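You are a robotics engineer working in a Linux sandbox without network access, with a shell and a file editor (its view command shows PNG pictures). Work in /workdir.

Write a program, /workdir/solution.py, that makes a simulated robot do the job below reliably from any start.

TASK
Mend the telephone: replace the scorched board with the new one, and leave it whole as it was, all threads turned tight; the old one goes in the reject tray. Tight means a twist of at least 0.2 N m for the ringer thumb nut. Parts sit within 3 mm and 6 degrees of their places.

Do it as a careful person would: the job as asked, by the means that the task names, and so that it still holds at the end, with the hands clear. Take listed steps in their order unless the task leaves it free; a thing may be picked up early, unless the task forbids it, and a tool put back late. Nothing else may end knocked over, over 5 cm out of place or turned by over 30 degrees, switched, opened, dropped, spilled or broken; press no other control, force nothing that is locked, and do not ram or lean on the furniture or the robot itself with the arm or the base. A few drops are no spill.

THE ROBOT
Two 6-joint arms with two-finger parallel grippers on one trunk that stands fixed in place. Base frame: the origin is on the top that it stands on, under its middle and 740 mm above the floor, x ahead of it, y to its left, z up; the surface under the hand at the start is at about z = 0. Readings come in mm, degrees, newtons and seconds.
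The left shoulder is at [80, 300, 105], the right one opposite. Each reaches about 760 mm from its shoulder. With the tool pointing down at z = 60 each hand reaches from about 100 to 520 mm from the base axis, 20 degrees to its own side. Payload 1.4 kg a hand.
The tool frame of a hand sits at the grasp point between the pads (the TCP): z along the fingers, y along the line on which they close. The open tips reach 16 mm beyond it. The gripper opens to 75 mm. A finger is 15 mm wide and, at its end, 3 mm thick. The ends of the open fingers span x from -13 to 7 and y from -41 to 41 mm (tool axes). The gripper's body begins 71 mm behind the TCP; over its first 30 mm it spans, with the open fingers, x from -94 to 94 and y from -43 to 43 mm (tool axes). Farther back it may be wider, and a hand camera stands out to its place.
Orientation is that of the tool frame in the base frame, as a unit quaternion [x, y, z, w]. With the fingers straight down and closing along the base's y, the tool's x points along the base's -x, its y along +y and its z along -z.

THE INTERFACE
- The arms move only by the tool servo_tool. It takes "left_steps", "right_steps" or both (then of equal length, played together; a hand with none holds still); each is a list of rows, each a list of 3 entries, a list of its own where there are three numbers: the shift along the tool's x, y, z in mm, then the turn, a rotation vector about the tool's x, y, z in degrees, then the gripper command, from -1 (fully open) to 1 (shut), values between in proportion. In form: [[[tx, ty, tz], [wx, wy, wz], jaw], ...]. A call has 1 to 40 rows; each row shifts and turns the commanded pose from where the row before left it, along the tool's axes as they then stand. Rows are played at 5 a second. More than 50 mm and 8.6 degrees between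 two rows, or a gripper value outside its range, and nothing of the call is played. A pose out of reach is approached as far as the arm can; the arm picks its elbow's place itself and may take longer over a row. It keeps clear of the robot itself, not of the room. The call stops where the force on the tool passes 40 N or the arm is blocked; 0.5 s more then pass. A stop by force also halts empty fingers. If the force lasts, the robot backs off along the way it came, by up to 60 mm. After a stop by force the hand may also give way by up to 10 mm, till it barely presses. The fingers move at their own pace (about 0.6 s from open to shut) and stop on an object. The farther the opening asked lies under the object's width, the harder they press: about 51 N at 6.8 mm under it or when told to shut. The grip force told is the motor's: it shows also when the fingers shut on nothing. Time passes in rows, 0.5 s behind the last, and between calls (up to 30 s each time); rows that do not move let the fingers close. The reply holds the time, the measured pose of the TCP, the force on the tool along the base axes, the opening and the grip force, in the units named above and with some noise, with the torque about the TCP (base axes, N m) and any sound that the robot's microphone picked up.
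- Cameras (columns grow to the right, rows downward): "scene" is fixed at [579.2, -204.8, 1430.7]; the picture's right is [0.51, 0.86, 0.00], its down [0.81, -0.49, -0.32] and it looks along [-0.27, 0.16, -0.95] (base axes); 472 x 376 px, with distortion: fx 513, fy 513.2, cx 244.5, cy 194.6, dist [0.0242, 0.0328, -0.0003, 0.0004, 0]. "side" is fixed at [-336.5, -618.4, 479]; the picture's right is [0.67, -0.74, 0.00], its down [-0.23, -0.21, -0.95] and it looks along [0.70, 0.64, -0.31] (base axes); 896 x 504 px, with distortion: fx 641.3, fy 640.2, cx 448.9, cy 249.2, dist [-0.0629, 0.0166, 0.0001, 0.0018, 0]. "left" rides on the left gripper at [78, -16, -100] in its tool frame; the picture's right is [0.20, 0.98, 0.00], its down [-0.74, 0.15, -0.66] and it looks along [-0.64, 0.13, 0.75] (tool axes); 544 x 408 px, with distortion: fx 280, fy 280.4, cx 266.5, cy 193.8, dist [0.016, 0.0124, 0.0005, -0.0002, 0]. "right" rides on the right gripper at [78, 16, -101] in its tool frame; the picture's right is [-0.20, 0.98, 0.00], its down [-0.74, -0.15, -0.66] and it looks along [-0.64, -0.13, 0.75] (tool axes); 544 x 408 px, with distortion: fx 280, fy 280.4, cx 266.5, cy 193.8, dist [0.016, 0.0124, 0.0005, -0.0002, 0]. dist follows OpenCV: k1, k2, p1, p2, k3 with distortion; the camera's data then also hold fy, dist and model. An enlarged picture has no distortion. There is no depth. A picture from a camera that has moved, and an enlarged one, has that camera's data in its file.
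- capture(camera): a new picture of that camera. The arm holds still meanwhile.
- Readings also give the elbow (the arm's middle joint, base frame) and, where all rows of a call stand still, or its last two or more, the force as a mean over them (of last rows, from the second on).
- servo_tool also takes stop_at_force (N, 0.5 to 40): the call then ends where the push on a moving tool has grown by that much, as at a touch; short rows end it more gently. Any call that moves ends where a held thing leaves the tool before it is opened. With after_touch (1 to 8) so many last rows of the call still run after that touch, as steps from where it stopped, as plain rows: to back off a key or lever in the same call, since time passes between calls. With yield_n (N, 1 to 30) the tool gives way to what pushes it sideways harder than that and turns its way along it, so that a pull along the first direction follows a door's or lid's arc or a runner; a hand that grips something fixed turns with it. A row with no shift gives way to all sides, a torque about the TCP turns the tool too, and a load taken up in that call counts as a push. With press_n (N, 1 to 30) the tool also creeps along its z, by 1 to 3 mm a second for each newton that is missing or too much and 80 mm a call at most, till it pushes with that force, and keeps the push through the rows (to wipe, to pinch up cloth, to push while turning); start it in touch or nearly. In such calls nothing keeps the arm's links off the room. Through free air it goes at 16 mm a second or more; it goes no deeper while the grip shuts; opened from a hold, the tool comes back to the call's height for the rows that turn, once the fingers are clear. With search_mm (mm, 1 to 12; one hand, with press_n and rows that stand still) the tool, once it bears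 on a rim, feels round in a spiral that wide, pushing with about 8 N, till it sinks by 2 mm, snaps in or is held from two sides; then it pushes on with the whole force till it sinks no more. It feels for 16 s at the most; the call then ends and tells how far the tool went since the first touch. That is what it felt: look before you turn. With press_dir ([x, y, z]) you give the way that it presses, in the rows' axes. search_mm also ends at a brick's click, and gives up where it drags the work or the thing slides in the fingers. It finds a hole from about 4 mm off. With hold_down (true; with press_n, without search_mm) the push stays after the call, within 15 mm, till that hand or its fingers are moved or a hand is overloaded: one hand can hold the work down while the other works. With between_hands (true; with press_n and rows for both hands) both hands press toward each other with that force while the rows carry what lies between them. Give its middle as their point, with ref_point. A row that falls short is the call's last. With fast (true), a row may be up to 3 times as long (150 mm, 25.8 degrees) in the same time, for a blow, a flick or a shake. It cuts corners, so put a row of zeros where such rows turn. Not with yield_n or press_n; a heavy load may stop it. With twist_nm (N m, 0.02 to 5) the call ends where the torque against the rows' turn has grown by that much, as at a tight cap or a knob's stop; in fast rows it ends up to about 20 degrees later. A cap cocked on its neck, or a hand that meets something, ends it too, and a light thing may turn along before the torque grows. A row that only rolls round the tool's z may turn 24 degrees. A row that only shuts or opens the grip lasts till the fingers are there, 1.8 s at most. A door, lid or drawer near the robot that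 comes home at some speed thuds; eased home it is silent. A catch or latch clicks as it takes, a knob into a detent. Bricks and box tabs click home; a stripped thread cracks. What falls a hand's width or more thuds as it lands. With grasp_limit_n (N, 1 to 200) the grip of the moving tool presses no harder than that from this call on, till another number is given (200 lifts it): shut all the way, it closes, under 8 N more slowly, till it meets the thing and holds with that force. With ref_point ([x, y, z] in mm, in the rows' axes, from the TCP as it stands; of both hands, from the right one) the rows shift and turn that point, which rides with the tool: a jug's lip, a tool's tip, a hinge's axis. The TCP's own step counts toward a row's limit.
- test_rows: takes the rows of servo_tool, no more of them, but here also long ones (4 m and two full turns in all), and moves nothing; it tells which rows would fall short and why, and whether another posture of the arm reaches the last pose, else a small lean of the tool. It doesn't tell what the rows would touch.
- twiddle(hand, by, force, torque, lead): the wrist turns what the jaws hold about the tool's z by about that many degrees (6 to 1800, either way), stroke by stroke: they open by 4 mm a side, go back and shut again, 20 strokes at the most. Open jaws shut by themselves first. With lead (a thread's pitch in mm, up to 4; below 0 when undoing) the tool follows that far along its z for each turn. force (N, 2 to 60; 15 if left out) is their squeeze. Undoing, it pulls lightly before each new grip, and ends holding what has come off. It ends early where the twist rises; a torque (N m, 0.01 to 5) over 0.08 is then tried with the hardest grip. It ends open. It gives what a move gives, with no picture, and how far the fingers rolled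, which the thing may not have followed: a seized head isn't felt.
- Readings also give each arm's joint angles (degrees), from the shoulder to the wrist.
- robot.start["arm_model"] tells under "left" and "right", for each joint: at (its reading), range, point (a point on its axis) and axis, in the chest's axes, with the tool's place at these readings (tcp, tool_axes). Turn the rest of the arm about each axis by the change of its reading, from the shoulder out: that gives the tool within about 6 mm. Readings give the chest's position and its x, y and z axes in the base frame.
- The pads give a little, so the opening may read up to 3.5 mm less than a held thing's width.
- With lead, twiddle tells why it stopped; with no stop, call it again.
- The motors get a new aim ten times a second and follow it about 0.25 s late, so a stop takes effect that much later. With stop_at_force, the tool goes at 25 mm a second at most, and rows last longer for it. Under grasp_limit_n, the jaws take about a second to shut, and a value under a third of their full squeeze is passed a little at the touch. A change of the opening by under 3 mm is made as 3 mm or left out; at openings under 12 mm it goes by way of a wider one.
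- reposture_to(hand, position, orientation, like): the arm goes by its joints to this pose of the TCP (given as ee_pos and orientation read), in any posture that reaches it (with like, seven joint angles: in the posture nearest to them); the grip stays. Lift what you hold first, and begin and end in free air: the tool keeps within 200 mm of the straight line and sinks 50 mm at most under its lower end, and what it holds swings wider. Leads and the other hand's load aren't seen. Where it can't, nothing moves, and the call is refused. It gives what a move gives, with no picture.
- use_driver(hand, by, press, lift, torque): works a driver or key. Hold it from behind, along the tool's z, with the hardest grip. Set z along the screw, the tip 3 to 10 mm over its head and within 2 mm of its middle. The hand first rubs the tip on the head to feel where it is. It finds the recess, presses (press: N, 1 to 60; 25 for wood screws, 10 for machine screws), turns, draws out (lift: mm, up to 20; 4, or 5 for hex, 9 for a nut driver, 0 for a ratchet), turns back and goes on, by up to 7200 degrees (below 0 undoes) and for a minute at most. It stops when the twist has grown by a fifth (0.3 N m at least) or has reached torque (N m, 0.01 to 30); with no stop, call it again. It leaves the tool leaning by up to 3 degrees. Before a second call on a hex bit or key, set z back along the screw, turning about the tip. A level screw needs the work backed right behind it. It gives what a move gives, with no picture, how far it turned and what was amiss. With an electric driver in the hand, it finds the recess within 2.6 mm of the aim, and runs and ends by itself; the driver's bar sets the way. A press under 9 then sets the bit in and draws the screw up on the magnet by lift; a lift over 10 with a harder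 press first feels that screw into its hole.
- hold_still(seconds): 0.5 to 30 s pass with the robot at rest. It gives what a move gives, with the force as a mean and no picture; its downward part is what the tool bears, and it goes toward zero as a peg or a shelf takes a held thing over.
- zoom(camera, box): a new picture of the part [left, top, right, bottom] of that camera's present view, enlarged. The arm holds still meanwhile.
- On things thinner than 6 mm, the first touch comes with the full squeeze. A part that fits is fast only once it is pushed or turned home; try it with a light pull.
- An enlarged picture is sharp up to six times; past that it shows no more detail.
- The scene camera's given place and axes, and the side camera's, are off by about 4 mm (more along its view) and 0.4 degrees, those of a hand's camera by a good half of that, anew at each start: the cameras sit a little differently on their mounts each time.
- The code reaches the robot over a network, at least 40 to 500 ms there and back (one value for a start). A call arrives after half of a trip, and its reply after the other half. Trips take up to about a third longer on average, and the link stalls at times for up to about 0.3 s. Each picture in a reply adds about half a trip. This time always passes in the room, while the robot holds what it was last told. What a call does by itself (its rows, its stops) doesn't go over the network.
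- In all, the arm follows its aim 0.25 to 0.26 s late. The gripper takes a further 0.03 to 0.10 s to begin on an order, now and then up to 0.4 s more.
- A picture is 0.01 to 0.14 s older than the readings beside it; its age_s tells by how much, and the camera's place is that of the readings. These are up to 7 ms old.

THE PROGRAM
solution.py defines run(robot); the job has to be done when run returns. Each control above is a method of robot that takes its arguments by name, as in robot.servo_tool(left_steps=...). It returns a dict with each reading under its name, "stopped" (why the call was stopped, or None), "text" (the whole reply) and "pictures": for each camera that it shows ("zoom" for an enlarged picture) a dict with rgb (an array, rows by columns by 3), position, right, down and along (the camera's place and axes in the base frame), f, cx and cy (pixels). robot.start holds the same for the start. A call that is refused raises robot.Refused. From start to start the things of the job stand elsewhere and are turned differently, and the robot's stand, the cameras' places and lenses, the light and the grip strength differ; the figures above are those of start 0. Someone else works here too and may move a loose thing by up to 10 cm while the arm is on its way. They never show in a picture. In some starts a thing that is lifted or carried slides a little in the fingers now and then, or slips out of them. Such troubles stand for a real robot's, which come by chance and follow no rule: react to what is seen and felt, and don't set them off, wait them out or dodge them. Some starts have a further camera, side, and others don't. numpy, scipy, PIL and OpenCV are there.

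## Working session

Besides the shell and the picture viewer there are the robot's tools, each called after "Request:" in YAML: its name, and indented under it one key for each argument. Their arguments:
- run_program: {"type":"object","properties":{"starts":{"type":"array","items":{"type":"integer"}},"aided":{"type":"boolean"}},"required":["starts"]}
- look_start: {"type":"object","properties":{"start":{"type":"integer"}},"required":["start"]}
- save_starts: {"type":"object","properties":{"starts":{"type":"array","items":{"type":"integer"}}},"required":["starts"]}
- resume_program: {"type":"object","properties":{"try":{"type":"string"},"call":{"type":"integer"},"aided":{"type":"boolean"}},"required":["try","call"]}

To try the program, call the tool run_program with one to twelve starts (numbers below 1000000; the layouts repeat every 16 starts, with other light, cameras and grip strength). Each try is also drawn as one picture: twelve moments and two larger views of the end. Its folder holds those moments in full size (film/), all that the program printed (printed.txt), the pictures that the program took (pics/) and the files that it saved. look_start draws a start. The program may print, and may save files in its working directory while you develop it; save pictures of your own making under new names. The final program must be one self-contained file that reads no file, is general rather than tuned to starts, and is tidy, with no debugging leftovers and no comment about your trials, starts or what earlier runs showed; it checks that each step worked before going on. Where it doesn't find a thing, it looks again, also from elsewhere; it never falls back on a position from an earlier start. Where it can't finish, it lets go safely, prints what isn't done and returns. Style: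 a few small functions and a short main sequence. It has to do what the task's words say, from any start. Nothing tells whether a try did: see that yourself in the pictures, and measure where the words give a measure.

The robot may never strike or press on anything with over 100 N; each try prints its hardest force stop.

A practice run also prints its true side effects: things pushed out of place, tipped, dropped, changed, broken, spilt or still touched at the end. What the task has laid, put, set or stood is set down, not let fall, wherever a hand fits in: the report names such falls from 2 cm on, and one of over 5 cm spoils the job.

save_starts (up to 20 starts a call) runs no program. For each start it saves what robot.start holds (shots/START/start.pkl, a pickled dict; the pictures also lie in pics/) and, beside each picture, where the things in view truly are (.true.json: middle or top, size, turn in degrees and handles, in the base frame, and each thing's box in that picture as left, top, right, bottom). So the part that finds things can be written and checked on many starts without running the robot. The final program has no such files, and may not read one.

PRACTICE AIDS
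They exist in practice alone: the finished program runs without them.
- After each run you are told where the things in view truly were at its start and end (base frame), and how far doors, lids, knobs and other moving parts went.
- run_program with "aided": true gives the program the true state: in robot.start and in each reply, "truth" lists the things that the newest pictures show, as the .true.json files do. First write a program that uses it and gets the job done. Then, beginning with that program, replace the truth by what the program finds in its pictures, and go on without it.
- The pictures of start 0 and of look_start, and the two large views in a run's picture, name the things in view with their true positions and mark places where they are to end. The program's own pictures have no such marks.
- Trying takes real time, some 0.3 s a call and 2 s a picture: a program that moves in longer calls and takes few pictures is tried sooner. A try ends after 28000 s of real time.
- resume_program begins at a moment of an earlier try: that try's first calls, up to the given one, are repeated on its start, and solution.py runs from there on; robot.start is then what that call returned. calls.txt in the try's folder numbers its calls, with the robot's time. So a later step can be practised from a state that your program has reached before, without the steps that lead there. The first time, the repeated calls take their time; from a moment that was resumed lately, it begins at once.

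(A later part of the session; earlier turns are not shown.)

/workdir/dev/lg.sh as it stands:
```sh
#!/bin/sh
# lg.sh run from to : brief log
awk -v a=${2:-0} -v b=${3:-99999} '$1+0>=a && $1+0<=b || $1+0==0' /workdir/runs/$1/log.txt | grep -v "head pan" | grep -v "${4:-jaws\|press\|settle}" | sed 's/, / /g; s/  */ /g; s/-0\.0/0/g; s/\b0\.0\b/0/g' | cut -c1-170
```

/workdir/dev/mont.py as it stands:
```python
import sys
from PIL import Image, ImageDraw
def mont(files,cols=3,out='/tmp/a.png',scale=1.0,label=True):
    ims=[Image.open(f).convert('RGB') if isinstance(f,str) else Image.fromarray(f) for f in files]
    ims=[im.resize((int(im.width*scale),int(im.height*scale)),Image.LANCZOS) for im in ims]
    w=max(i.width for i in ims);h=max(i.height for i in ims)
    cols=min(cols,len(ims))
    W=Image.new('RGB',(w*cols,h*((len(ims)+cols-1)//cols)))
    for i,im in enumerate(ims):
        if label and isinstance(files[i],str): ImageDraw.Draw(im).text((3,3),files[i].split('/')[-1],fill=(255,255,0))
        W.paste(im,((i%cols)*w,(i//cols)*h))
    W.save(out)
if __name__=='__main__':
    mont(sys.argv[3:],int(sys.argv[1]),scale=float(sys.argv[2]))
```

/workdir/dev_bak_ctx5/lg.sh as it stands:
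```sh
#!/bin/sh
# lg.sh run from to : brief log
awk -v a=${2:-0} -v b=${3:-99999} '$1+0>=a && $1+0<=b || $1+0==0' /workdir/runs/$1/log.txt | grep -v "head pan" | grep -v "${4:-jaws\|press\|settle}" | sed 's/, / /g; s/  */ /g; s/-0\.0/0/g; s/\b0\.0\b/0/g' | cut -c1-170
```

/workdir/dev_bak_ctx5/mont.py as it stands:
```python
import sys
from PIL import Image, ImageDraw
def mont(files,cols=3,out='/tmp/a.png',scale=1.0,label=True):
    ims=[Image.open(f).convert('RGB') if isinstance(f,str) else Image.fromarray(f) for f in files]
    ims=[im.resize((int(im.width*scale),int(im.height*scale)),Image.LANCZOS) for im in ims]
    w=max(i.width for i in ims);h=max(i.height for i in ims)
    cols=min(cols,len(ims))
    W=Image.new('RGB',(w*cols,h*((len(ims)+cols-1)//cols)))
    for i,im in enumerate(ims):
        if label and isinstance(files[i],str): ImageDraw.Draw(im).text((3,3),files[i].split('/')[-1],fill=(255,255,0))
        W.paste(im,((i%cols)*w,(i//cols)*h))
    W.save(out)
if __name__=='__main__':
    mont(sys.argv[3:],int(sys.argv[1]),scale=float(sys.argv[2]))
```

View /tmp/a.png

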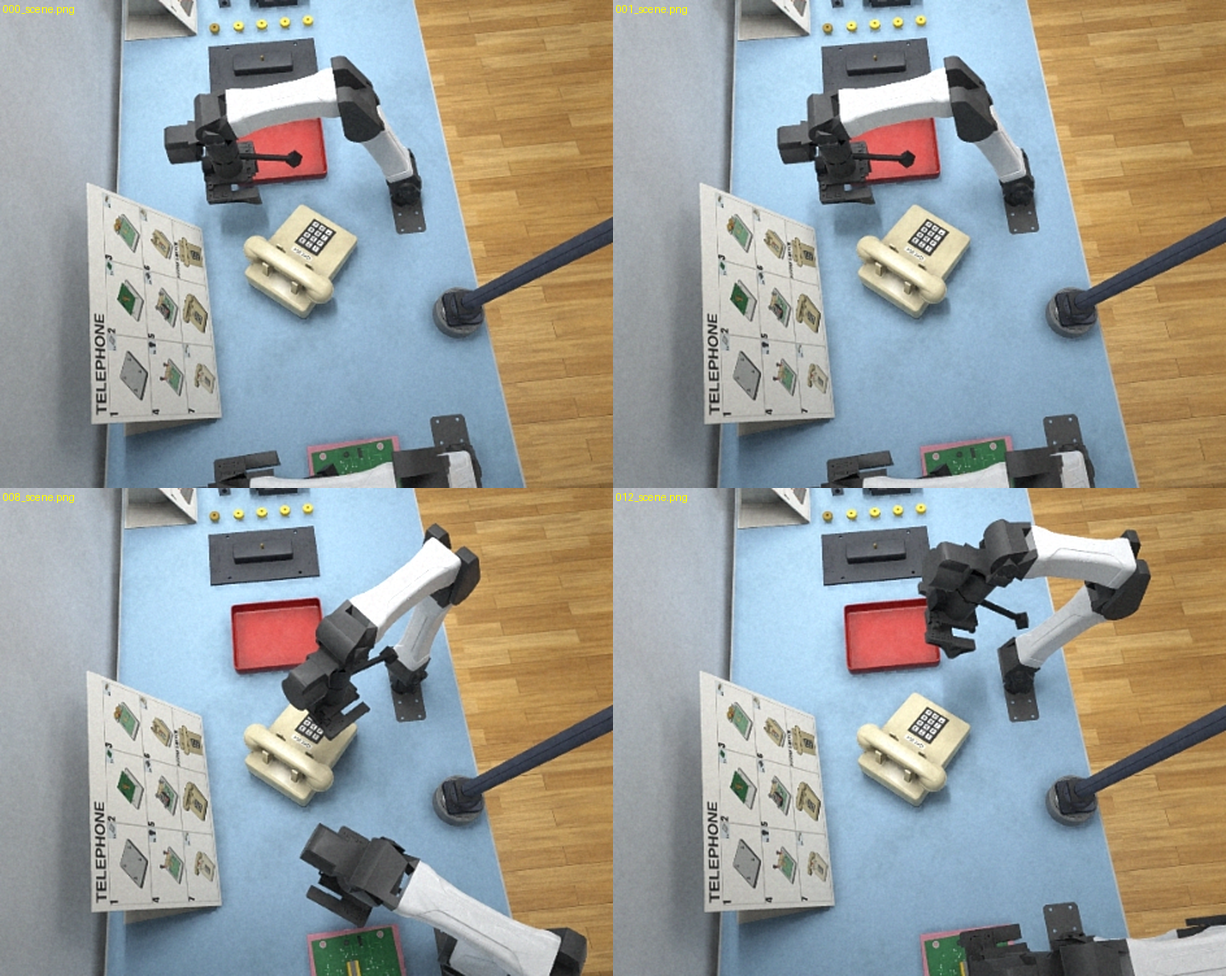

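```bash
cd /workdir; sh dev/lg.sh 046_start71 455 590 "jaws\|press\|settle\|train\|sights" | cut -c1-160 | head -90
```

```text
 0 0 survey
 457 1038 touch_down -1.0
 458 1038 held ringer [0.44 0.43] slid [0.9 -0.1 -0.9 -0.2 1.2 0] o 40.1 T[1.2 -1.2 -1.0 -0.8] 2
 458 1038 misfit [2.2 0.1 -0.3]
 460 1040 withdraw ringer
 462 1044 inspect ringer
 463 1044 look base [0.42] [7.0 7.2] moved [0.6 0.2 -0.2 0.2 0.1 0] arm [0 -0.2 0.1] T[-1.1 -2.7 -0.2 -0.7] 0
 463 1044 misfit [1.5 0.1 -0.9]
 463 1044 ==== STEP 10 screw_on left nut real 1388 cpu 173
 463 1044 reach_for left nut left tilt12
 465 1054 look left nut [0.63] [3.1 3.1] moved [-3.1 -0.7 0 0 0 0.1] arm [0.2 0.3 0] T[0.4 5.3 0 -165.2] 0
 467 1056 look left nut [0.63] [3.2 3.2] moved [0.3 -0.1 0 0 0 0.2] arm [0 -0.1 0] T[0.2 5.3 0 -164.9] 0
 469 1059 LOST left nut [0.13 13] [0 0]
 469 1059 PRINT left nut: the left nut is not to be seen
 469 1059 back_off
 471 1064 back_off
 472 1065 find_again left nut
 478 1076 identify left nut 3 colour 0.51 edges 0.34 [312.4 33.7 9.5 107.0 79.9] ('T' [2.4 -7.3 -0.5] 148.0 78)
 478 1076 plan_places left nut
 478 1076 spot left nut 42.2 left width 35 goal [402.5 130.6 78.0] leans [13.5 15.0]
 478 1076 reach_for left nut left tilt99
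 480 1091 look left nut [0.67] [] moved [-0.5 -4.5 0.9 1.4 -1.3 0] arm [-0.6 0.3 -0.1] T[-12.2 -11.0 15.1 43.4] 78
 482 1094 look left nut [0.57] [] moved [1.3 0.5 -0.9 0 0.6 0.2] arm [0.1 -0.2 0] T[-12.9 -11.2 13.6 43.4] 78
 484 1096 look left nut [0.6] [] moved [-1.5 -0.9 1.2 -0.2 0.4 0] arm [0 0.2 0] T[-11.7 -11.0 15.3 43.4] 78
 488 1101 look left nut [0.49] [] moved [-2.5 0.7 0.7 0.1 -0.4 0] arm [0.1 0.1 0] T[-11.1 -10.1 16.9 44.3] 78
 488 1101 lift
 491 1106 held left nut [0.59 0.58] slid [-0.5 -0.1 0.5 0 -0.1 -0.1] o 34.6 T[-11.5 -10.1 17.2 43.6] 79
 491 1106 carry
 492 1110 set_down
 493 1110 held left nut [0.63 0.63] slid [-0.3 0.1 0.5 0 -0.1 0] o 34.6 T[-6.6 -11.6 19.0 43.1] 77
 493 1110 clutter 0
 495 1115 touch_down 2.7
 497 1118 withdraw left nut
 499 1122 find_again left nut
 505 1132 identify left nut 3 colour 0.87 edges 0.6 [414.6 113.4 8.2 -175.3 75.7] ('T' [3.6 -5.6 -1.8] -116.0 78)
 505 1132 plan_places left nut
 505 1132 spot left nut 18.3 right width 23.5 goal [257.2 9.1 0] leans [30.7 45.0]
 505 1132 reach_for left nut right tilt99
 506 1132 fingers right [0.63] [0.7 0.5 -1.9 0 0 0]
 509 1155 look tray [0.71] [2.7 2.7] moved [-3.6 1.9 0 0 0 0.4] arm [6.2 0.1 -6.5] T[-2.7 3.9 0 0] 0
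 511 1160 look left nut [0.65] [] moved [-2.2 -1.2 -0.5 0.8 0.5 0] arm [-9.0 3.4 3.3] T[-6.8 -9.2 13.8 43.2] 78
 513 1162 look left nut [0.59] [] moved [0 0.2 0.1 -0.7 0.4 -0.2] arm [-2.4 0.3 -1.3] T[-6.9 -9.0 13.9 43.5] 78
 515 1164 look left nut [0.56] [] moved [1.4 -0.3 0.1 0.2 -0.7 0] arm [1.3 -1.2 1.2] T[-6.4 -8.8 12.6 43.5] 78
 519 1170 look left nut [0.52] [] moved [-1.6 -0.1 -1.4 -0.2 0.7 0] arm [-1.8 0 0.1] T[-6.5 -9.8 13.8 43.5] 78
 519 1170 lift
 522 1174 held left nut [0.55 0.54] slid [0 -0.1 0.1 0 -0.2 0] o 23.2 T[-5.9 -9.4 15.2 42.9] 77
 522 1174 carry
 523 1181 set_down
 524 1181 held left nut [0.5 0.51] slid [0 -0.2 -0.6 -0.2 0.8 0.1] o 23.2 T[0 -4.3 4.4 15.1] 1
 524 1181 clutter 0
 526 1186 touch_down 3.1
 528 1188 withdraw left nut
 531 1193 LOST left nut [0.34 13] [0 0.8]
 531 1193 PRINT left nut: the left nut is not to be seen
 531 1193 back_off
 532 1195 back_off
 534 1200 find_again left nut
 541 1216 identify left nut 3 colour 0.42 edges 0.34 [255.4 14.3 38.8 -69.3 155.4] ('T' [-3.6 -3.7 20.8] 71.0 0)
 541 1216 plan_places left nut
 541 1216 spot left nut 36.7 right width 23.5 goal [298.4 20.2 78.0] leans [47.4 30.0]
 541 1216 reach_for left nut right tilt99
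 544 1240 look left nut [0.28] [] moved [0.3 1.3 -0.5 -0.3 -0.3 0] arm [-0.3 -0.7 -0.1] T[0.2 8.4 55.1 -30.8] 0
 546 1242 look left nut [0.29] [] moved [0.1 0 -0.1 -0.1 -0.2 -0.1] arm [-0.1 0 0] T[0.2 8.5 55.2 -31.0] 0
 548 1244 look left nut [0.24] [] moved [0.1 -0.6 0.7 0.1 0.1 0] arm [0.6 -0.1 -0.2] T[-0.4 8.6 54.5 -31.0] 0
 552 1251 PRINT left nut: the fingers met something on the way to the left nut
 552 1251 back_off
 553 1253 back_off
 555 1257 plan_places left nut
 555 1257 spot left nut 35.8 right width 23.5 goal [238.7 16.5 78.0] leans [47.0 30.0]
 555 1257 reach_for left nut right tilt99
 557 1270 look left nut [0.3] [] moved [0 0 -0.7 0 -0.5 0] arm [-0.2 0 0] T[-0.2 8.9 55.2 -31.6] 0
 559 1272 look left nut [0.31] [] moved [-0.2 0.1 -0.3 0 -0.3 0] arm [-0.1 0 0.1] T[-0.1 8.8 55.6 -31.9] 0
 561 1274 look left nut [0.25] [] moved [0.1 -0.2 0.5 0.1 0 0] arm [0.2 0 0] T[-0.4 8.8 55.1 -31.9] 0
 563 1278 PRINT left nut: the fingers met something on the way to the left nut
 563 1278 back_off
 564 1279 back_off
 566 1283 plan_places left nut
 566 1283 spot left nut 36.9 right width 23.5 goal [391.8 90.8 78.0] leans [46.2 30.0]
 566 1283 reach_for left nut right tilt99
 568 1296 look left nut [0.27] [] moved [0 0.1 -0.7 0 -0.4 0] arm [-0.2 0 0] T[-0.1 9.1 55.8 -32.4] 0
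 570 1298 look left nut [0.29] [] moved [-0.2 0 -0.4 0.1 -0.5 0.1] arm [-0.1 0 0] T[-0.2 9.1 56.2 -33.0] 0
 572 1300 look left nut [0.24] [] moved [0.2 -0.2 1.1 -0.1 0.2 0] arm [0.3 -0.1 0] T[-0.5 8.8 55.1 -32.7] 0
 574 1304 PRINT left nut: the fingers met something on the way to the left nut
 574 1304 back_off
 575 1306 back_off
 577 1310 plan_places left nut
 577 1310 spot left nut 42.3 right width 23.5 goal [277.5 -14.3 78.0] leans [36.6 39.0]
 577 1310 reach_for left nut right tilt99
 579 1323 LOST left nut [0.15 0.13 0.14 0.14] []
 579 1323 PRINT left nut: the left nut is not to be seen
```

View /workdir/runs/046_start71/film.png

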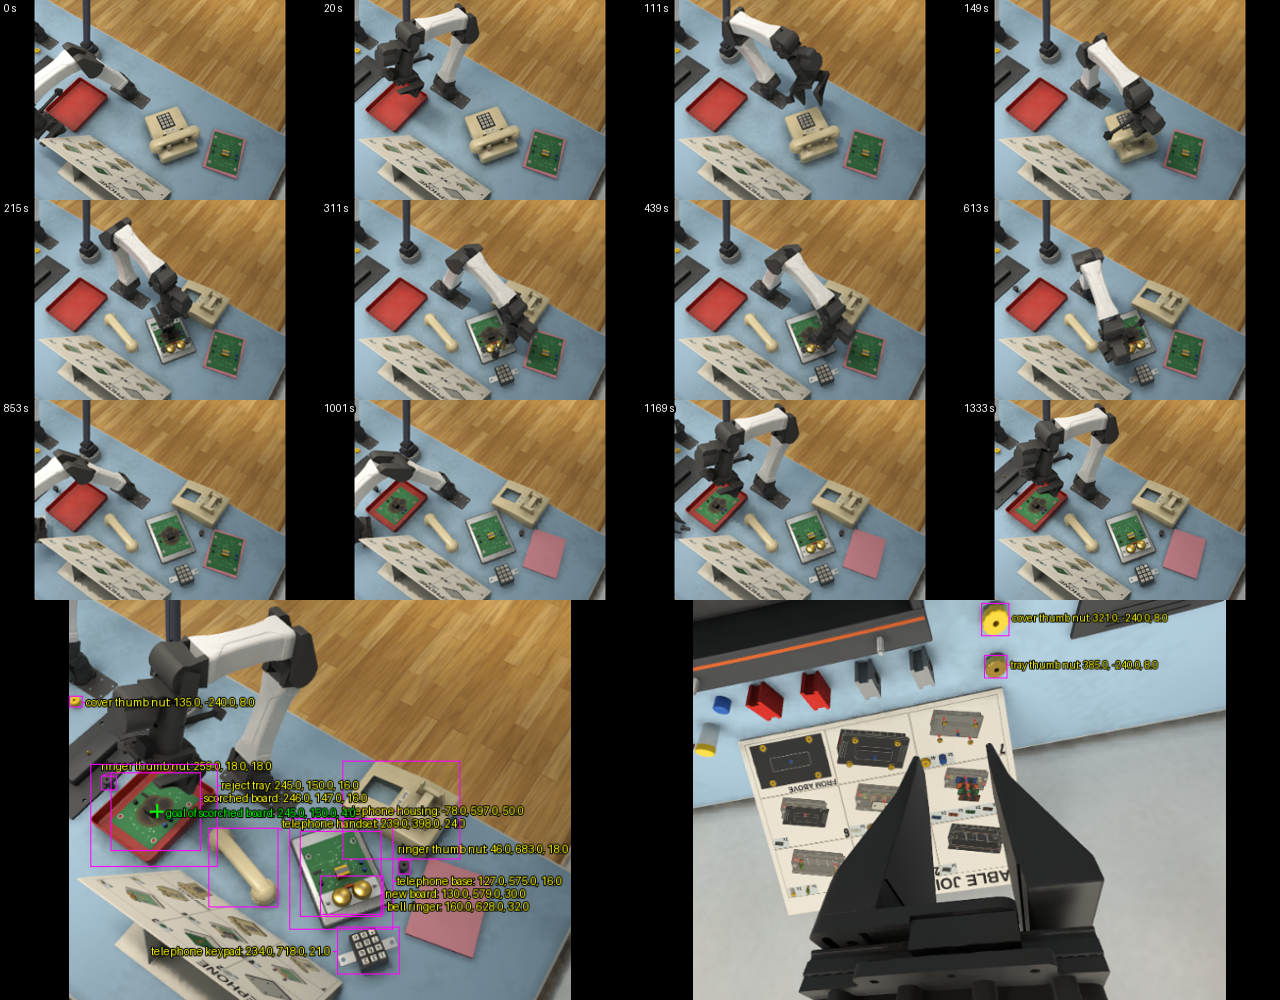

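```bash
cd /workdir/runs/046_start71/dbg; ls | grep "v04[67]\|v05[34]" | grep jpg | tr '\n' ' '; python /workdir/dev/mont.py 2 0.8 v0467*.jpg v0469*.jpg v0531*.jpg v0544*.jpg; cp /tmp/a.png /tmp/b.png; python /workdir/dev/mont.py 1 1 v0541_ident.jpg
```

```text
v0463_base.jpg v0465_leftnut.jpg v0467_leftnut.jpg v0469_lost_leftnut.jpg v0478_ident.jpg v0531_lost_leftnut.jpg v0541_ident.jpg v0544_leftnut.jpg v0546_leftnut.jpg v0548_leftnut.jpg 
```

View /tmp/b.png

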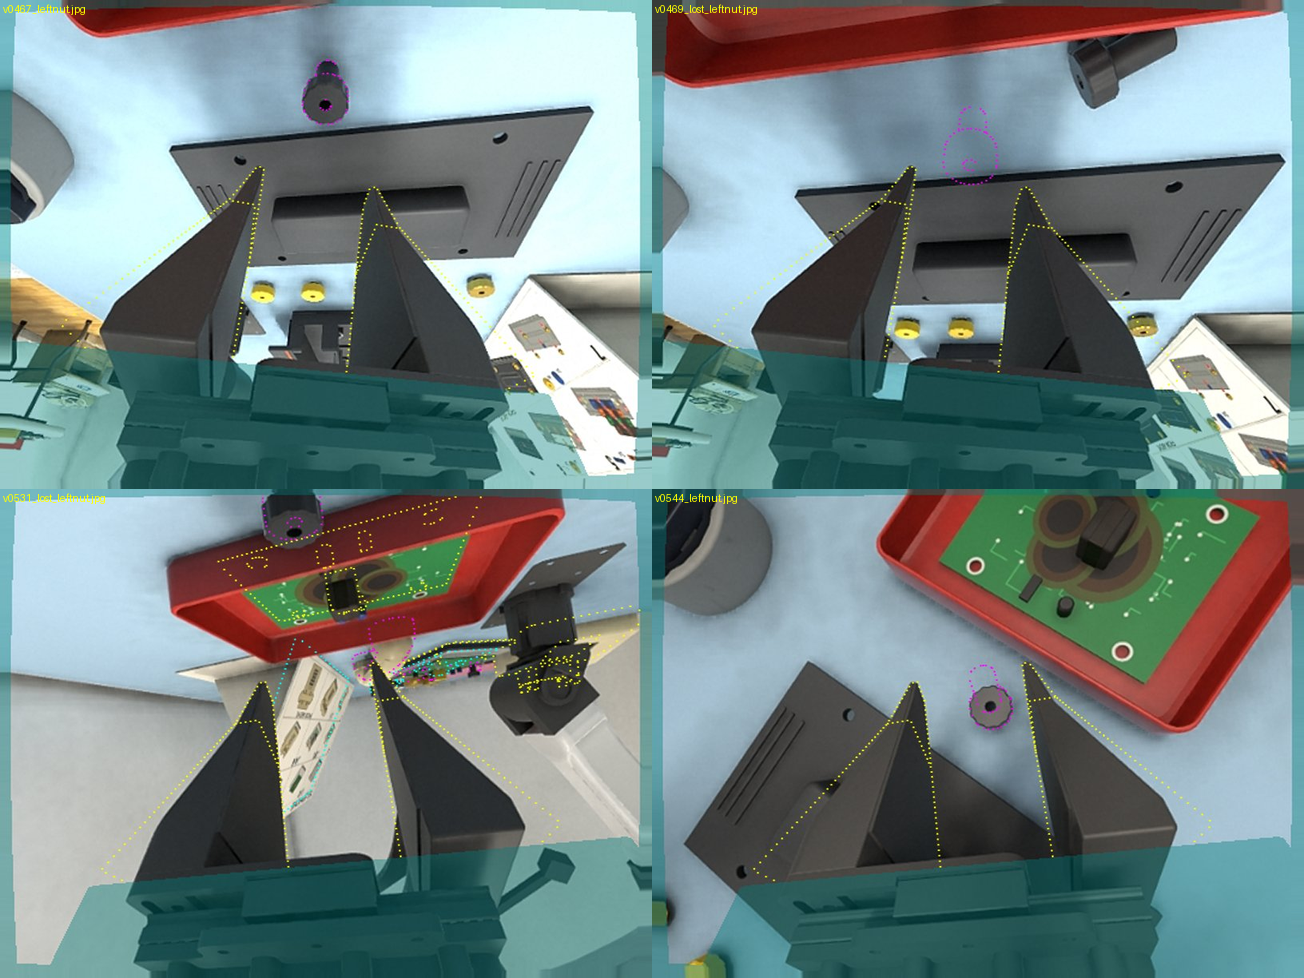

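View /tmp/a.png

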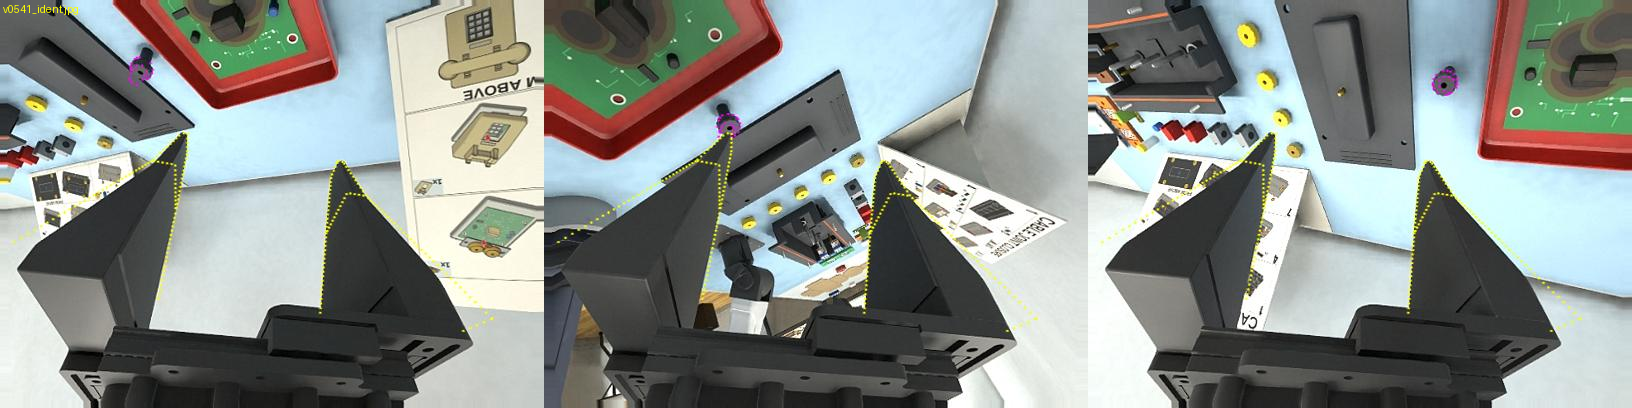

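```bash
cd /workdir; cat dev/p1_vision.py | tail -n +60
```

```text
    x = np.array(x, float)
    M = frame(x[..., :3])
    M[..., :3, :3] = Rotation.from_rotvec(x[..., 3:], degrees=True).as_matrix()
    return M


def change(A, B):
    """The shift and rotation vector from pose A to pose B, along A's axes."""
    M = inv(A) @ B
    return np.r_[M[:3, 3], Rotation.from_matrix(M[:3, :3]).as_rotvec(degrees=True)]


def nudged(M, x):
    """A pose shifted, and turned about its own origin, along the base axes."""
    return frame(M[:3, 3]) @ motion(x) @ frame(-M[:3, 3]) @ M


def nudge_between(A, B):
    return change(frame(A[:3, 3]), B @ inv(A) @ frame(A[:3, 3]))


def has_moved(before, after, mm, degrees):
    way = change(before, after)
    return norm(way[:3]) > mm or norm(way[3:]) > degrees


def is_at(M, wanted, mm):
    """Whether a pose is within so much of the wanted one over the table, with more play in height."""
    return norm((M - wanted)[:3, 3] * (1, 1, 0.4)) < mm and not has_moved(M, wanted, np.inf, 0.4 + mm / 2)


def put(M, points):
    return np.asarray(points, float) @ np.swapaxes(M[..., :3, :3], -1, -2) + (M[..., None, :3, 3] if np.ndim(points) > 1 else M[..., :3, 3])


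def yaw_of(M):
    return np.degrees(np.arctan2(M[1, 0], M[0, 0]))


def lean_of(M):
    return np.degrees(np.arccos(np.clip(M[2, 2], -1, 1)))


def level(M, height):
    return frame((M[0, 3], M[1, 3], height), yaw_of(M))


def spread(mm, degrees, about=None):
    """Covariance of a pose that may be off by so much along the axes of the pose about, and round its origin."""
    lever = np.eye(6)
    if about is not None:
        lever[:3, :3] = lever[3:, 3:] = about[:3, :3]
        lever[:3, 3:] = np.radians(np.cross(about[:3, 3], about[:3, :3].T).T)
    return lever @ np.diag(np.r_[np.broadcast_to(mm, 3), np.broadcast_to(degrees, 3)] ** 2.0) @ lever.T


# ---------------------------------------------------------------- matching models to pictures

TABLE_COLOUR = (128, 162, 190)
OPPONENT = np.array([[0.2, 0.2, 0.2], [1, -1, 0], [0.5, 0.5, -1]], np.float32).T
NO_EDGES, OUTLINE, CREASES, WINDOW = range(4)


def tone(rgb):
    """Brightness, red against green and yellow against blue; other light only adds a constant to each."""
    return np.log(np.asarray(rgb, np.float32) + 20) @ OPPONENT


class View:
    """A picture without distortion, with the camera's pose and a mask of where it shows the room."""

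    def __init__(self, picture, pose=None):
        self.f, self.centre, self.rgb = picture["f"], np.array([picture["cx"], picture["cy"]]), picture["rgb"]
        self.clear = np.pad(np.ones(np.subtract(self.rgb.shape[:2], 6), np.uint8), 3)
        if "dist" in picture:
            lens = [np.array([[self.f, 0, picture["cx"]], [0, fy, picture["cy"]], [0, 0, 1]]) for fy in (picture["fy"], self.f)]
            maps = cv2.initUndistortRectifyMap(lens[0], np.array(picture["dist"], float), None, lens[1], self.clear.shape[::-1], cv2.CV_32FC1)
            self.rgb = cv2.remap(self.rgb, *maps, cv2.INTER_CUBIC, borderMode=cv2.BORDER_REPLICATE)
            self.clear &= cv2.remap(self.clear, *maps, cv2.INTER_NEAREST)
        self.pose, self.lit = pose, self.clear.copy()
        if pose is None:
            self.pose = frame(picture["position"])
            self.pose[:3, :3] = Rotation.from_matrix(np.c_[picture["right"], picture["down"], picture["along"]]).as_matrix()

    @cached_property
    def soft(self):
        return cv2.GaussianBlur(self.rgb.astype(np.float32), (0, 0), 0.7)

    def pixels(self, points):
        P = put(inv(self.pose), points)
        return (self.f * P[..., :2] / np.maximum(P[..., 2:], 5) + self.centre).astype(np.float32)

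    def region(self, points, margin):
        """The mask of the convex body with these corners."""
        hull, mask = cv2.convexHull(self.pixels(points).round().astype(np.int32)), np.zeros_like(self.clear)
        depth = max(put(inv(self.pose), points.mean(0))[2], 50)
        return cv2.polylines(cv2.fillConvexPoly(mask, hull, 1), [hull], True, 1, max(1, int(2 * margin * self.f / depth)))

    def cover(self, points, margin):
        self.clear &= 1 - self.region(points, margin)

    def shows(self, uv):
        return sample(self.clear, uv, cv2.INTER_NEAREST) > 0


def sample(image, uv, how=cv2.INTER_LINEAR):
    grid = np.asarray(uv, np.float32).reshape(-1, uv.shape[-2], 2)
    return cv2.remap(image, grid, None, how).reshape(uv.shape[:-1] + image.shape[2:])


class Shape:
    """A rigid thing made of convex solids, each given as (corners, colour, which of its edges show)."""

    def __init__(self, solids):
        self.solids, self.tones = solids, tone([colour for _, colour, _ in solids])
        self.points, self.windows = np.vstack([corners for corners, _, _ in solids]), np.array([kind == WINDOW for *_, kind in solids])
        self.low, self.high = self.points.min(0), self.points.max(0)
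        self.middle, self.hull = (self.low + self.high) / 2, self.lattice(45)
        planes, edges = [], []
        for k, (corners, _, kind) in enumerate(solids):
            hull = ConvexHull(corners)
            normals, ends = hull.equations[:, :3], corners[hull.simplices]
            planes.append(hull.equations[np.unique(hull.equations.round(3), axis=0, return_index=True)[1]])
            for c, beside in enumerate(hull.neighbors.T):
                cos = (normals * normals[beside]).sum(1)
                rows = np.c_[ends[:, c - 1], ends[:, c - 2], normals, normals[beside], (cos < 0.6) & (kind == CREASES), np.full(len(cos), k)]
                edges.append(rows[(beside > np.arange(len(cos))) & (cos < 0.9999) & (kind != NO_EDGES)])
        self.planes, self.edges = np.vstack(planes).astype(np.float32), np.vstack(edges)
        self.first = np.cumsum([0] + [len(p) for p in planes[:-1]])

    def lattice(self, step):
        """Points at most this far apart on the bottom and the top of the box round the thing."""
        x, y, z = (np.linspace(a, b, int((b - a) / step) + 2) for a, b in zip(self.low, self.high))
        return np.array(list(product(x, y, z[[0, -1]])))

    def cast(self, eye, points):
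        """At what share of the way from the eye to each point each solid is met; inf where it is missed."""
        rate = (points - eye).astype(np.float32) @ self.planes[:, :3].T
        rate[rate == 0] = 1e-9
        share = -(self.planes @ np.r_[eye, 1]).astype(np.float32) / rate
        near = np.maximum.reduceat(np.where(rate < 0, share, -np.inf), self.first, 1)
        far = np.minimum.reduceat(np.where(rate > 0, share, np.inf), self.first, 1)
        return np.where((near < far) & (near > 0), near, np.inf)

    def distance(self, points):
        """How far each point is from the nearest solid at least; below zero inside."""
        beyond = points.astype(np.float32) @ self.planes[:, :3].T + self.planes[:, 3]
        return np.maximum.reduceat(beyond, self.first, -1)[..., ~self.windows].min(-1)


def in_sight(view, points, others):
    """Which points no other thing hides; others holds (shape, pose)."""
    free = np.ones(len(points), bool)
    for shape, M in others:
        met = shape.cast(put(inv(M), view.pose[:3, 3]), put(inv(M), points[free]))
        free[free] = (met.min(1) > 0.997) | shape.windows[met.argmin(1)]
    return free


def outline(view, shape, M, others):
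    """Points along the edges of a thing that show in the view, and the edges' directions, in the thing's frame."""
    eye = put(inv(M), view.pose[:3, 3])
    E = shape.edges
    front = [((eye - E[:, :3]) * E[:, k:k + 3]).sum(1) > 0 for k in (6, 9)]
    E = E[(front[0] != front[1]) | (front[0] & (E[:, 12] > 0))]
    along, middle = E[:, 3:6] - E[:, :3], (E[:, :3] + E[:, 3:6]) / 2 - eye
    count = np.minimum(norm(np.cross(along, middle), axis=1) / norm(middle, axis=1) ** 2 * view.f / 4, 400)
    total = np.r_[0, np.cumsum(count)]
    at = np.arange(0.5, max(total[-1], 1))
    k = np.minimum(np.searchsorted(total, at), len(E)) - 1
    P = E[k, :3] + along[k] * ((at - total[k]) / count[k])[:, None]
    keep = view.shows(view.pixels(put(M, P)))
    P, k = P[keep], k[keep]
    met = shape.cast(eye, P)
    met[np.arange(len(P)), E[k, 13].astype(int)] = np.inf
    keep = (met.min(1) > 1 - 0.4 / norm(P - eye, axis=1)) & in_sight(view, put(M, P), others)
    return P[keep], along[k[keep]] / norm(along[k[keep]], axis=1)[:, None]


def contrast(view, shape, M, P, along):
    """Across each edge point: 1 where it goes from very dark to light, -1 where the other way, else 0."""
    eye = put(inv(M), view.pose[:3, 3])
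    across = np.cross(along, P - eye)
    met = np.array([shape.cast(eye, P + side * 0.2 * across / norm(across, axis=1)[:, None]) for side in (-1, 1)])
    before, after = np.where(np.isfinite(met.min(2)), shape.tones[met.argmin(2), 0], tone(TABLE_COLOUR)[0])
    return np.sign(after - before) * (abs(after - before) > 0.44)


def edge_peaks(view, uv, normals, signs, reach):
    """Strength and offset of the picture's edges along a search line through each point."""
    k = np.arange(-reach - 2, reach + 3)
    line = uv[:, None] + k[:, None] * normals[:, None]
    beside = 1.2 * normals[:, None, ::-1] * (1, -1)
    left, middle, right = (sample(view.soft, line + side * beside) for side in (-1, 0, 1))
    mean = (left + middle + right) / 3
    rise = mean[:, 2:] - mean[:, :-2]
    slope = norm(rise, axis=2) * (rise.sum(2) * signs[:, None] >= 0)
    before, here, after = slope[:, :-2], slope[:, 1:-1], slope[:, 2:]
    peak = (here > before) & (here >= after) & view.shows(line[:, 2:-2])
    strength = np.maximum(here - norm(left - right, axis=2)[:, 2:-2] / 1.2, 0) / (mean[:, 2:-2].mean(2) + 40) * peak
    return strength / (strength + 0.15), k[2:-2] + peak * 0.5 * (before - after) / np.minimum(before + after - 2 * here, -1e-6)


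def edge_clues(view, shape, M, others, reach):
    """The picture's edges near each edge point of a thing, and how a change of its pose would move that point across them."""
    P, along = outline(view, shape, M, others)
    if not len(P):
        return np.zeros((0, 2 * reach + 1)), np.zeros((0, 2 * reach + 1)), np.zeros((0, 6))
    uv, seen = view.pixels(put(M, P)), inv(view.pose) @ M
    normals = (view.pixels(put(M, P + 0.3 * along)) - uv)[:, ::-1] * (1, -1)
    normals /= norm(normals, axis=1)[:, None] + 1e-9
    C = put(seen, P)
    pull = (np.c_[normals, -(normals * C[:, :2]).sum(1) / C[:, 2]] * view.f / C[:, 2:]) @ seen[:3, :3]
    return *edge_peaks(view, uv, normals, contrast(view, shape, M, P, along), reach), np.c_[pull, np.radians(np.cross(P, pull))]


def fit_views(views, shape, expected, cov, start, reaches):
    """Move a thing's model onto the edges in views, given as (view, others). Gives the pose, its covariance and how well they agree."""
    M, prior = start, inv(cov)
    for reach in reaches:
        strength, offset, J = map(np.vstack, zip(*(edge_clues(view, shape, M, others, reach) for view, others in views)))
        if len(J) < 20:
            return expected, cov, 0.0
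        x, off = np.zeros(6), change(expected, M)
        for sigma in np.geomspace(reach * 0.7, max(reach * 0.25, 0.8), 6):
            votes = strength * np.exp(-0.5 * ((offset - (J @ x)[:, None]) / sigma) ** 2)
            weight, wanted = votes.max(1), offset[np.arange(len(J)), votes.argmax(1)]
            H = (J.T * weight) @ J / 4 + prior
            x = np.linalg.solve(H, J.T @ (weight * wanted) / 4 - prior @ off)
        M = M @ motion(x)
    return M, inv(H), float(weight.mean())


def fit(view, shape, expected, cov, others=(), start=None, reaches=(12, 6, 3)):
    return fit_views([(view, others)], shape, expected, cov, expected if start is None else start, reaches)


def best_fit(view, shape, expected, cov, others, starts):
    return max((fit(view, shape, expected, cov, others, start, (5, 3, 3)) for start in starts), key=lambda match: match[2])


def speckles(view, shape, M, others, count):
    """Points in sight on a thing and on the table round it, with the tones that they should have."""
    eye, rim = put(inv(M), view.pose[:3, 3]), np.r_[np.full(2, 8 + 0.06 * norm(shape.high - shape.low)), 0]
    P = np.random.default_rng(0).uniform(shape.low - rim, shape.high + rim, (count, 3))
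    met = shape.cast(eye, P)
    on = np.isfinite(met.min(1))
    P = put(M, eye + (P - eye) * np.where(on, met.min(1), -eye[2] / np.minimum(P[:, 2] - eye[2], -1))[:, None])
    keep = in_sight(view, P, others)
    return P[keep], np.where(on[:, None], shape.tones[met.argmin(1)], tone(TABLE_COLOUR))[keep]


def blurred(view, M, step):
    """The picture's tones, their squares and its mask, softened for a search in steps of this size near this pose."""
    tones = cv2.GaussianBlur(tone(view.rgb), (0, 0), max(0.8, 0.4 * step * view.f / norm(M[:3, 3] - view.pose[:3, 3])))
    return np.dstack([tones, (tones ** 2).sum(2), np.ones_like(view.clear)]) * view.clear[..., None]


def agreement(view, layers, shape, M, poses, others, count):
    """How well the colours agree, 1 at best, for each of a stack of poses at which a thing looks much as at M."""
    P, wanted = speckles(view, shape, M, others, count)
    if len(P) < 30:
        return np.zeros(len(poses))
    lens = np.array([[view.f, 0, view.centre[0], 0], [0, view.f, view.centre[1], 0], [0, 0, 1, 0]]) @ inv(view.pose) @ poses @ inv(M)
    u, v, depth = np.float32(lens.swapaxes(0, 1)) @ np.float32([*P.T, np.ones(len(P))])
    depth = np.maximum(depth, 5)
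    seen = cv2.remap(layers, u / depth, v / depth, cv2.INTER_NEAREST)
    sums = np.c_[wanted, (wanted ** 2).sum(1), np.ones(len(P), np.float32)].T @ seen
    n, mean_seen, mean_wanted = sums[:, 4, 4] + 1e-3, sums[:, 4, :3], sums[:, :3, 4]
    common = np.trace(sums[:, :3, :3], axis1=1, axis2=2) - (mean_seen * mean_wanted).sum(1) / n
    each = sums[:, 4, 3] + sums[:, 3, 4] - (mean_seen ** 2 + mean_wanted ** 2).sum(1) / n
    return 2 * common / (each + 0.01) * np.minimum(n / len(P) / 0.4, 1)


def scan(view, shape, M, radius, turns, step, others=(), count=400):
    """The best match by colour among poses shifted over the table and turned. Gives its score and pose."""
    grid = np.arange(-(radius // step), radius // step + 1) * step
    shifts = np.stack(np.meshgrid(grid, grid, 0), -1).reshape(-1, 3)
    shifts, layers, best = frame(shifts[norm(shifts, axis=1) <= radius]), blurred(view, M, step), (0.0, M)
    for turned in M @ spin(2, np.array(turns, float)):
        score = agreement(view, layers, shape, turned, shifts @ turned, others, count)
        if score.max() > best[0]:
            best = (float(score.max()), shifts[score.argmax()] @ turned)
    return best


def climb(rate, M, cov, steps):
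    """The best-rated among poses drawn at random round this one, then again and again round the best of them."""
    chance = np.random.default_rng(0)
    for step in steps:
        draws = chance.multivariate_normal(np.zeros(6), 2.5 * cov, 1200)
        best = draws[np.argsort(-rate(M, M @ motion(draws), step))[:30]]
        M, cov = M @ motion(best[:6].mean(0)), np.cov(best.T)
    return M


def home_in(view, shape, M, cov, others):
    return climb(lambda near, poses, step: agreement(view, blurred(view, near, step), shape, near, poses, others, 400), M, cov, (14, 10, 7, 5, 3))


def backdrop(view, things, over_table):
    """A picture's tones less its colour cast, and the tone and depth that each pixel would have with only these things on the table."""
    eye, uv = view.pose[:3, 3], np.dstack(np.mgrid[:view.rgb.shape[0], :view.rgb.shape[1]][::-1])
    rays = put(view.pose, np.dstack([(uv - view.centre) / view.f, np.ones(uv.shape[:2])]))
    depth = nearest = -eye[2] / np.minimum(rays[..., 2] - eye[2], -0.01)
    seen, tones = cv2.GaussianBlur(tone(view.rgb), (0, 0), 0.8), np.tile(tone(TABLE_COLOUR), depth.shape + (1,))
    for shape, M in things:
        for solid in shape.solids:
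            inside, met = view.region(put(M, solid[0]), 0) > 0, np.full(depth.shape, np.inf)
            met[inside] = Shape([solid[:2] + (OUTLINE,)]).cast(put(inv(M), eye), put(inv(M), rays[inside]))[:, 0]
            tones[met < nearest] = tone(solid[1])
            depth, nearest = depth if solid[2] == WINDOW else np.minimum(depth, met), np.minimum(nearest, met)
    beyond = ~over_table(eye + (rays - eye) * depth[..., None])
    seen -= np.median((seen - tones)[view.clear > beyond], axis=0)
    if beyond.any():
        tones[beyond] = np.median(seen[beyond], axis=0)
    return seen, tones, depth


class Evidence:
    """For each pixel of a view, how much better each colour of a shape would explain it than the known things do.

    That is taken against its surroundings, as far round as the shape would look wide near a given point.
    """

    def __init__(self, view, shape, known, over_table, near):
        def unlike(other):
            return np.minimum((((seen - other) * (2, 5, 5)) ** 2).sum(2), 1)

        seen, expected, depth = backdrop(view, known, over_table)
        new = cv2.erode(unlike(expected), np.ones((3, 3)))
        tones, self.layer = np.unique(shape.tones, axis=0, return_inverse=True)
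        gains = [np.float32(new - unlike(one)) * view.clear for one in tones]
        across = int(norm(shape.high - shape.low) * view.f / norm(near - view.pose[:3, 3]))
        self.gains = np.vstack([gain - 0.9 * cv2.blur(gain, (across, across)) for gain in gains])
        self.view, self.shape, self.known, self.depth = view, shape, known, depth.astype(np.float32)

    def rate(self, M, poses, step):
        """The area in mm² that the shape explains at each of a stack of poses, in all of which it looks much as at M."""
        view, shape, seen = self.view, self.shape, inv(M) @ self.view.pose
        across = np.arange(-0.5, 0.5, step / norm(shape.high - shape.low)) * norm(shape.high - shape.low)
        P = shape.middle + np.array(list(product(across, across))) @ seen[:3, :2].T
        met = shape.cast(seen[:3, 3], P)
        on = np.isfinite(met.min(1))
        P, layer = (seen[:3, 3] + (P[on] - seen[:3, 3]) * met[on].min(1)[:, None]), self.layer.ravel()[met[on].argmin(1)]
        lens = np.array([[view.f, 0, view.centre[0], 0], [0, view.f, view.centre[1], 0], [0, 0, 1, 0]]) @ inv(view.pose) @ poses
        u, v, depth = np.float32(lens.swapaxes(0, 1)) @ np.float32([*P.T, np.ones(len(P))])
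        u, v = u / np.maximum(depth, 5), v / np.maximum(depth, 5)
        shown = depth < cv2.remap(self.depth, u, v, cv2.INTER_NEAREST) + 4
        return (cv2.remap(self.gains, u, v + np.float32(layer * len(self.depth)), cv2.INTER_NEAREST) * shown).sum(1) * step ** 2


def support(view, shape, match, others):
    """How strongly a picture speaks for a match, by the edges, their number and the colours; over 1 it can be trusted."""
    M, _, edges = match
    colour = scan(view, shape, M, 0, [0], 2, others)[0]
    return (edges > 0.22) * (edges - 0.1) * len(outline(view, shape, M, others)[0]) ** 0.5 * (0.3 + colour) / 1.3
```

```bash
cd /workdir; sh dev/lg.sh 046_start78 28 125 "jaws\|press\|settle\|train\|sights" | cut -c1-170 | head -70; ls runs/046_start78/dbg | grep jpg | tail -22 | tr '\n' ' '; ls runs/046_start78/film
```

```text
 0 0 survey
 31 92 held handset [0.45 0.43] slid [-0.1 -0.3 -0.1 -0.1 0.3 0.5] o 33.5 T[-2.4 1.7 1.5 0.4] 1
 31 92 carry
 32 97 set_down
 33 97 held handset [0.4 143] slid [0.7 0.5 -8.4 -0.2 -2.5 -0.8] o 33.3 T[-5.1 -1.4 -0.7 -0.6] 1
 33 97 clutter 0
 35 103 touch_down -1.5
 37 105 withdraw handset
 40 110 look handset [0.39] [2.6 2.7] moved [1.9 -1.3 0 0 0 0.4] arm [-0.1 -0.1 0.1] T[-5.9 -0.5 0 -0.2] 0
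 40 110 ==== STEP 2 put_aside housing real 410 cpu 67
 40 110 reach_for housing right tilt18
 42 119 look base [0.48] [7.4 7.4] moved [-0.7 -0.6 0 0 0.1 0.2] arm [0 0 0] T[-4.2 1.4 0 0.1] 0
 44 121 look base [0.48] [7.2 7.3] moved [0.4 0.2 -0.2 0 0 0] arm [-0.1 0 -0.1] T[-3.8 1.6 -0.2 0.1] 0
 46 124 look base [0.5] [7.3 7.3] moved [-0.2 0.4 0.2 0 0 0] arm [0 0.2 0.2] T[-4.0 2.0 0.2 0.1] 0
 49 128 look base [0.45] [5.9 6.0] moved [0.6 0.5 0.2 0 0 -0.3] arm [0 0.1 0.1] T[-3.5 2.5 0.2 -0.2] 0
 49 128 lift
 50 131 ! ['heard: pop']
 53 134 held housing [0.41 0.41] slid [0 0 0 -0.1 0 0.1] o 21.6 T[-3.2 1.0 1.3 0] 0
 53 134 carry
 54 137 ! stopped in row 10 (right hand): the held thing left the tool; the commanded pose is now the measured one []
 54 137 PRINT housing: the right arm was stopped: stopped in row 10 (right hand): the held thing left the tool; the commanded pose is now the measured one
 54 137 back_off
 55 139 back_off
 57 141 find_again housing
 63 150 identify housing 3 colour 1.93 edges 0.16 [413.4 -201.7 16.5 -138.1 126.4] ('T' [34.4 -0.7 -67.5] -133.0 17)
 69 171 identify housing 6 colour 1.71 edges 0.14 [396.9 -157.5 5.2 49.8 165.2] ('T' [17.9 43.5 -78.8] -133.0 17)
 75 201 identify housing 6 colour 1.6 edges 0.21 [404.7 -175.8 10.1 41.2 123.1] ('T' [25.7 25.2 -73.9] -133.0 17)
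 83 238 identify housing 3 colour 1.37 edges 0.24 [436.9 -220.7 -26.3 86.3 93.6] ('T' [57.9 -19.7 -110.3] -133.0 17)
 89 256 identify housing 6 colour 1.3 edges 0.17 [380.5 -207.7 61.6 -171.4 38.9] ('T' [1.5 -6.7 -22.4] -133.0 17)
 97 287 identify housing 3 colour 0.66 edges 0.38 [344.8 -673.0 -5.6 86.8 36.1] ('T' [-34.2 -472.0 -89.6] -133.0 17)
 97 287 plan_places housing
 97 287 spot housing 20.4 right width 21.3 goal [512.2 -357.9 0] leans [9.1 45.0]
 97 287 reach_for housing right tilt99
 99 321 LOST housing [0.06 0.06 0.06 0.07] []
 99 321 PRINT housing: the housing is not to be seen
 99 321 back_off
 100 322 back_off
 102 325 find_again housing
 108 334 identify housing 3 colour 0.86 edges 0.11 [310.7 -651.8 23.9 -125.2 55.6] ('T' [-68.3 -450.8 -60.1] -133.0 17)
 114 354 identify housing 6 colour 1.19 edges 0.29 [306.9 -651.0 -13.7 89.8 162.4] ('T' [-72.1 -450.0 -97.7] -133.0 17)
 114 354 plan_places housing
 114 354 PRINT housing: there is no room on the table
 114 354 back_off
 115 376 back_off
 117 379 plan_places housing
 117 379 PRINT housing: there is no room on the table
 117 379 back_off
 118 384 back_off
 119 385 plan_places housing
 119 385 PRINT housing: there is no room on the table
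 119 385 back_off
 120 389 back_off
 121 390 plan_places housing
 121 390 PRINT housing: there is no room on the table
 121 390 PRINT gave up on the housing; not done: put aside (housing) put aside (keypad) put aside (left nut) put aside (right nut) put aside (ringer) reject (scorched boa
 121 390 leave
 121 390 back_off
 123 396 back_off
 125 402 DONE
 125 402 real 808 cpu 250 MB 272
v0018_tray.jpg v0020_base.jpg v0022_base.jpg v0024_base.jpg v0027_base.jpg v0031_held_handset.jpg v0033_held_handset.jpg v0040_handset.jpg v0042_base.jpg v0044_base.jpg v0046_base.jpg v0049_base.jpg v0053_held_housing.jpg v0063_ident.jpg v0069_ident.jpg v0075_ident.jpg v0083_ident.jpg v0089_ident.jpg v0097_ident.jpg v0099_lost_housing.jpg v0108_ident.jpg v0114_ident.jpg 00_0s.png
01_13s.png
02_20s.png
03_66s.png
04_89s.png
05_109s.png
06_127s.png
07_163s.png
08_226s.png
09_277s.png
10_347s.png
11_402s.png
```

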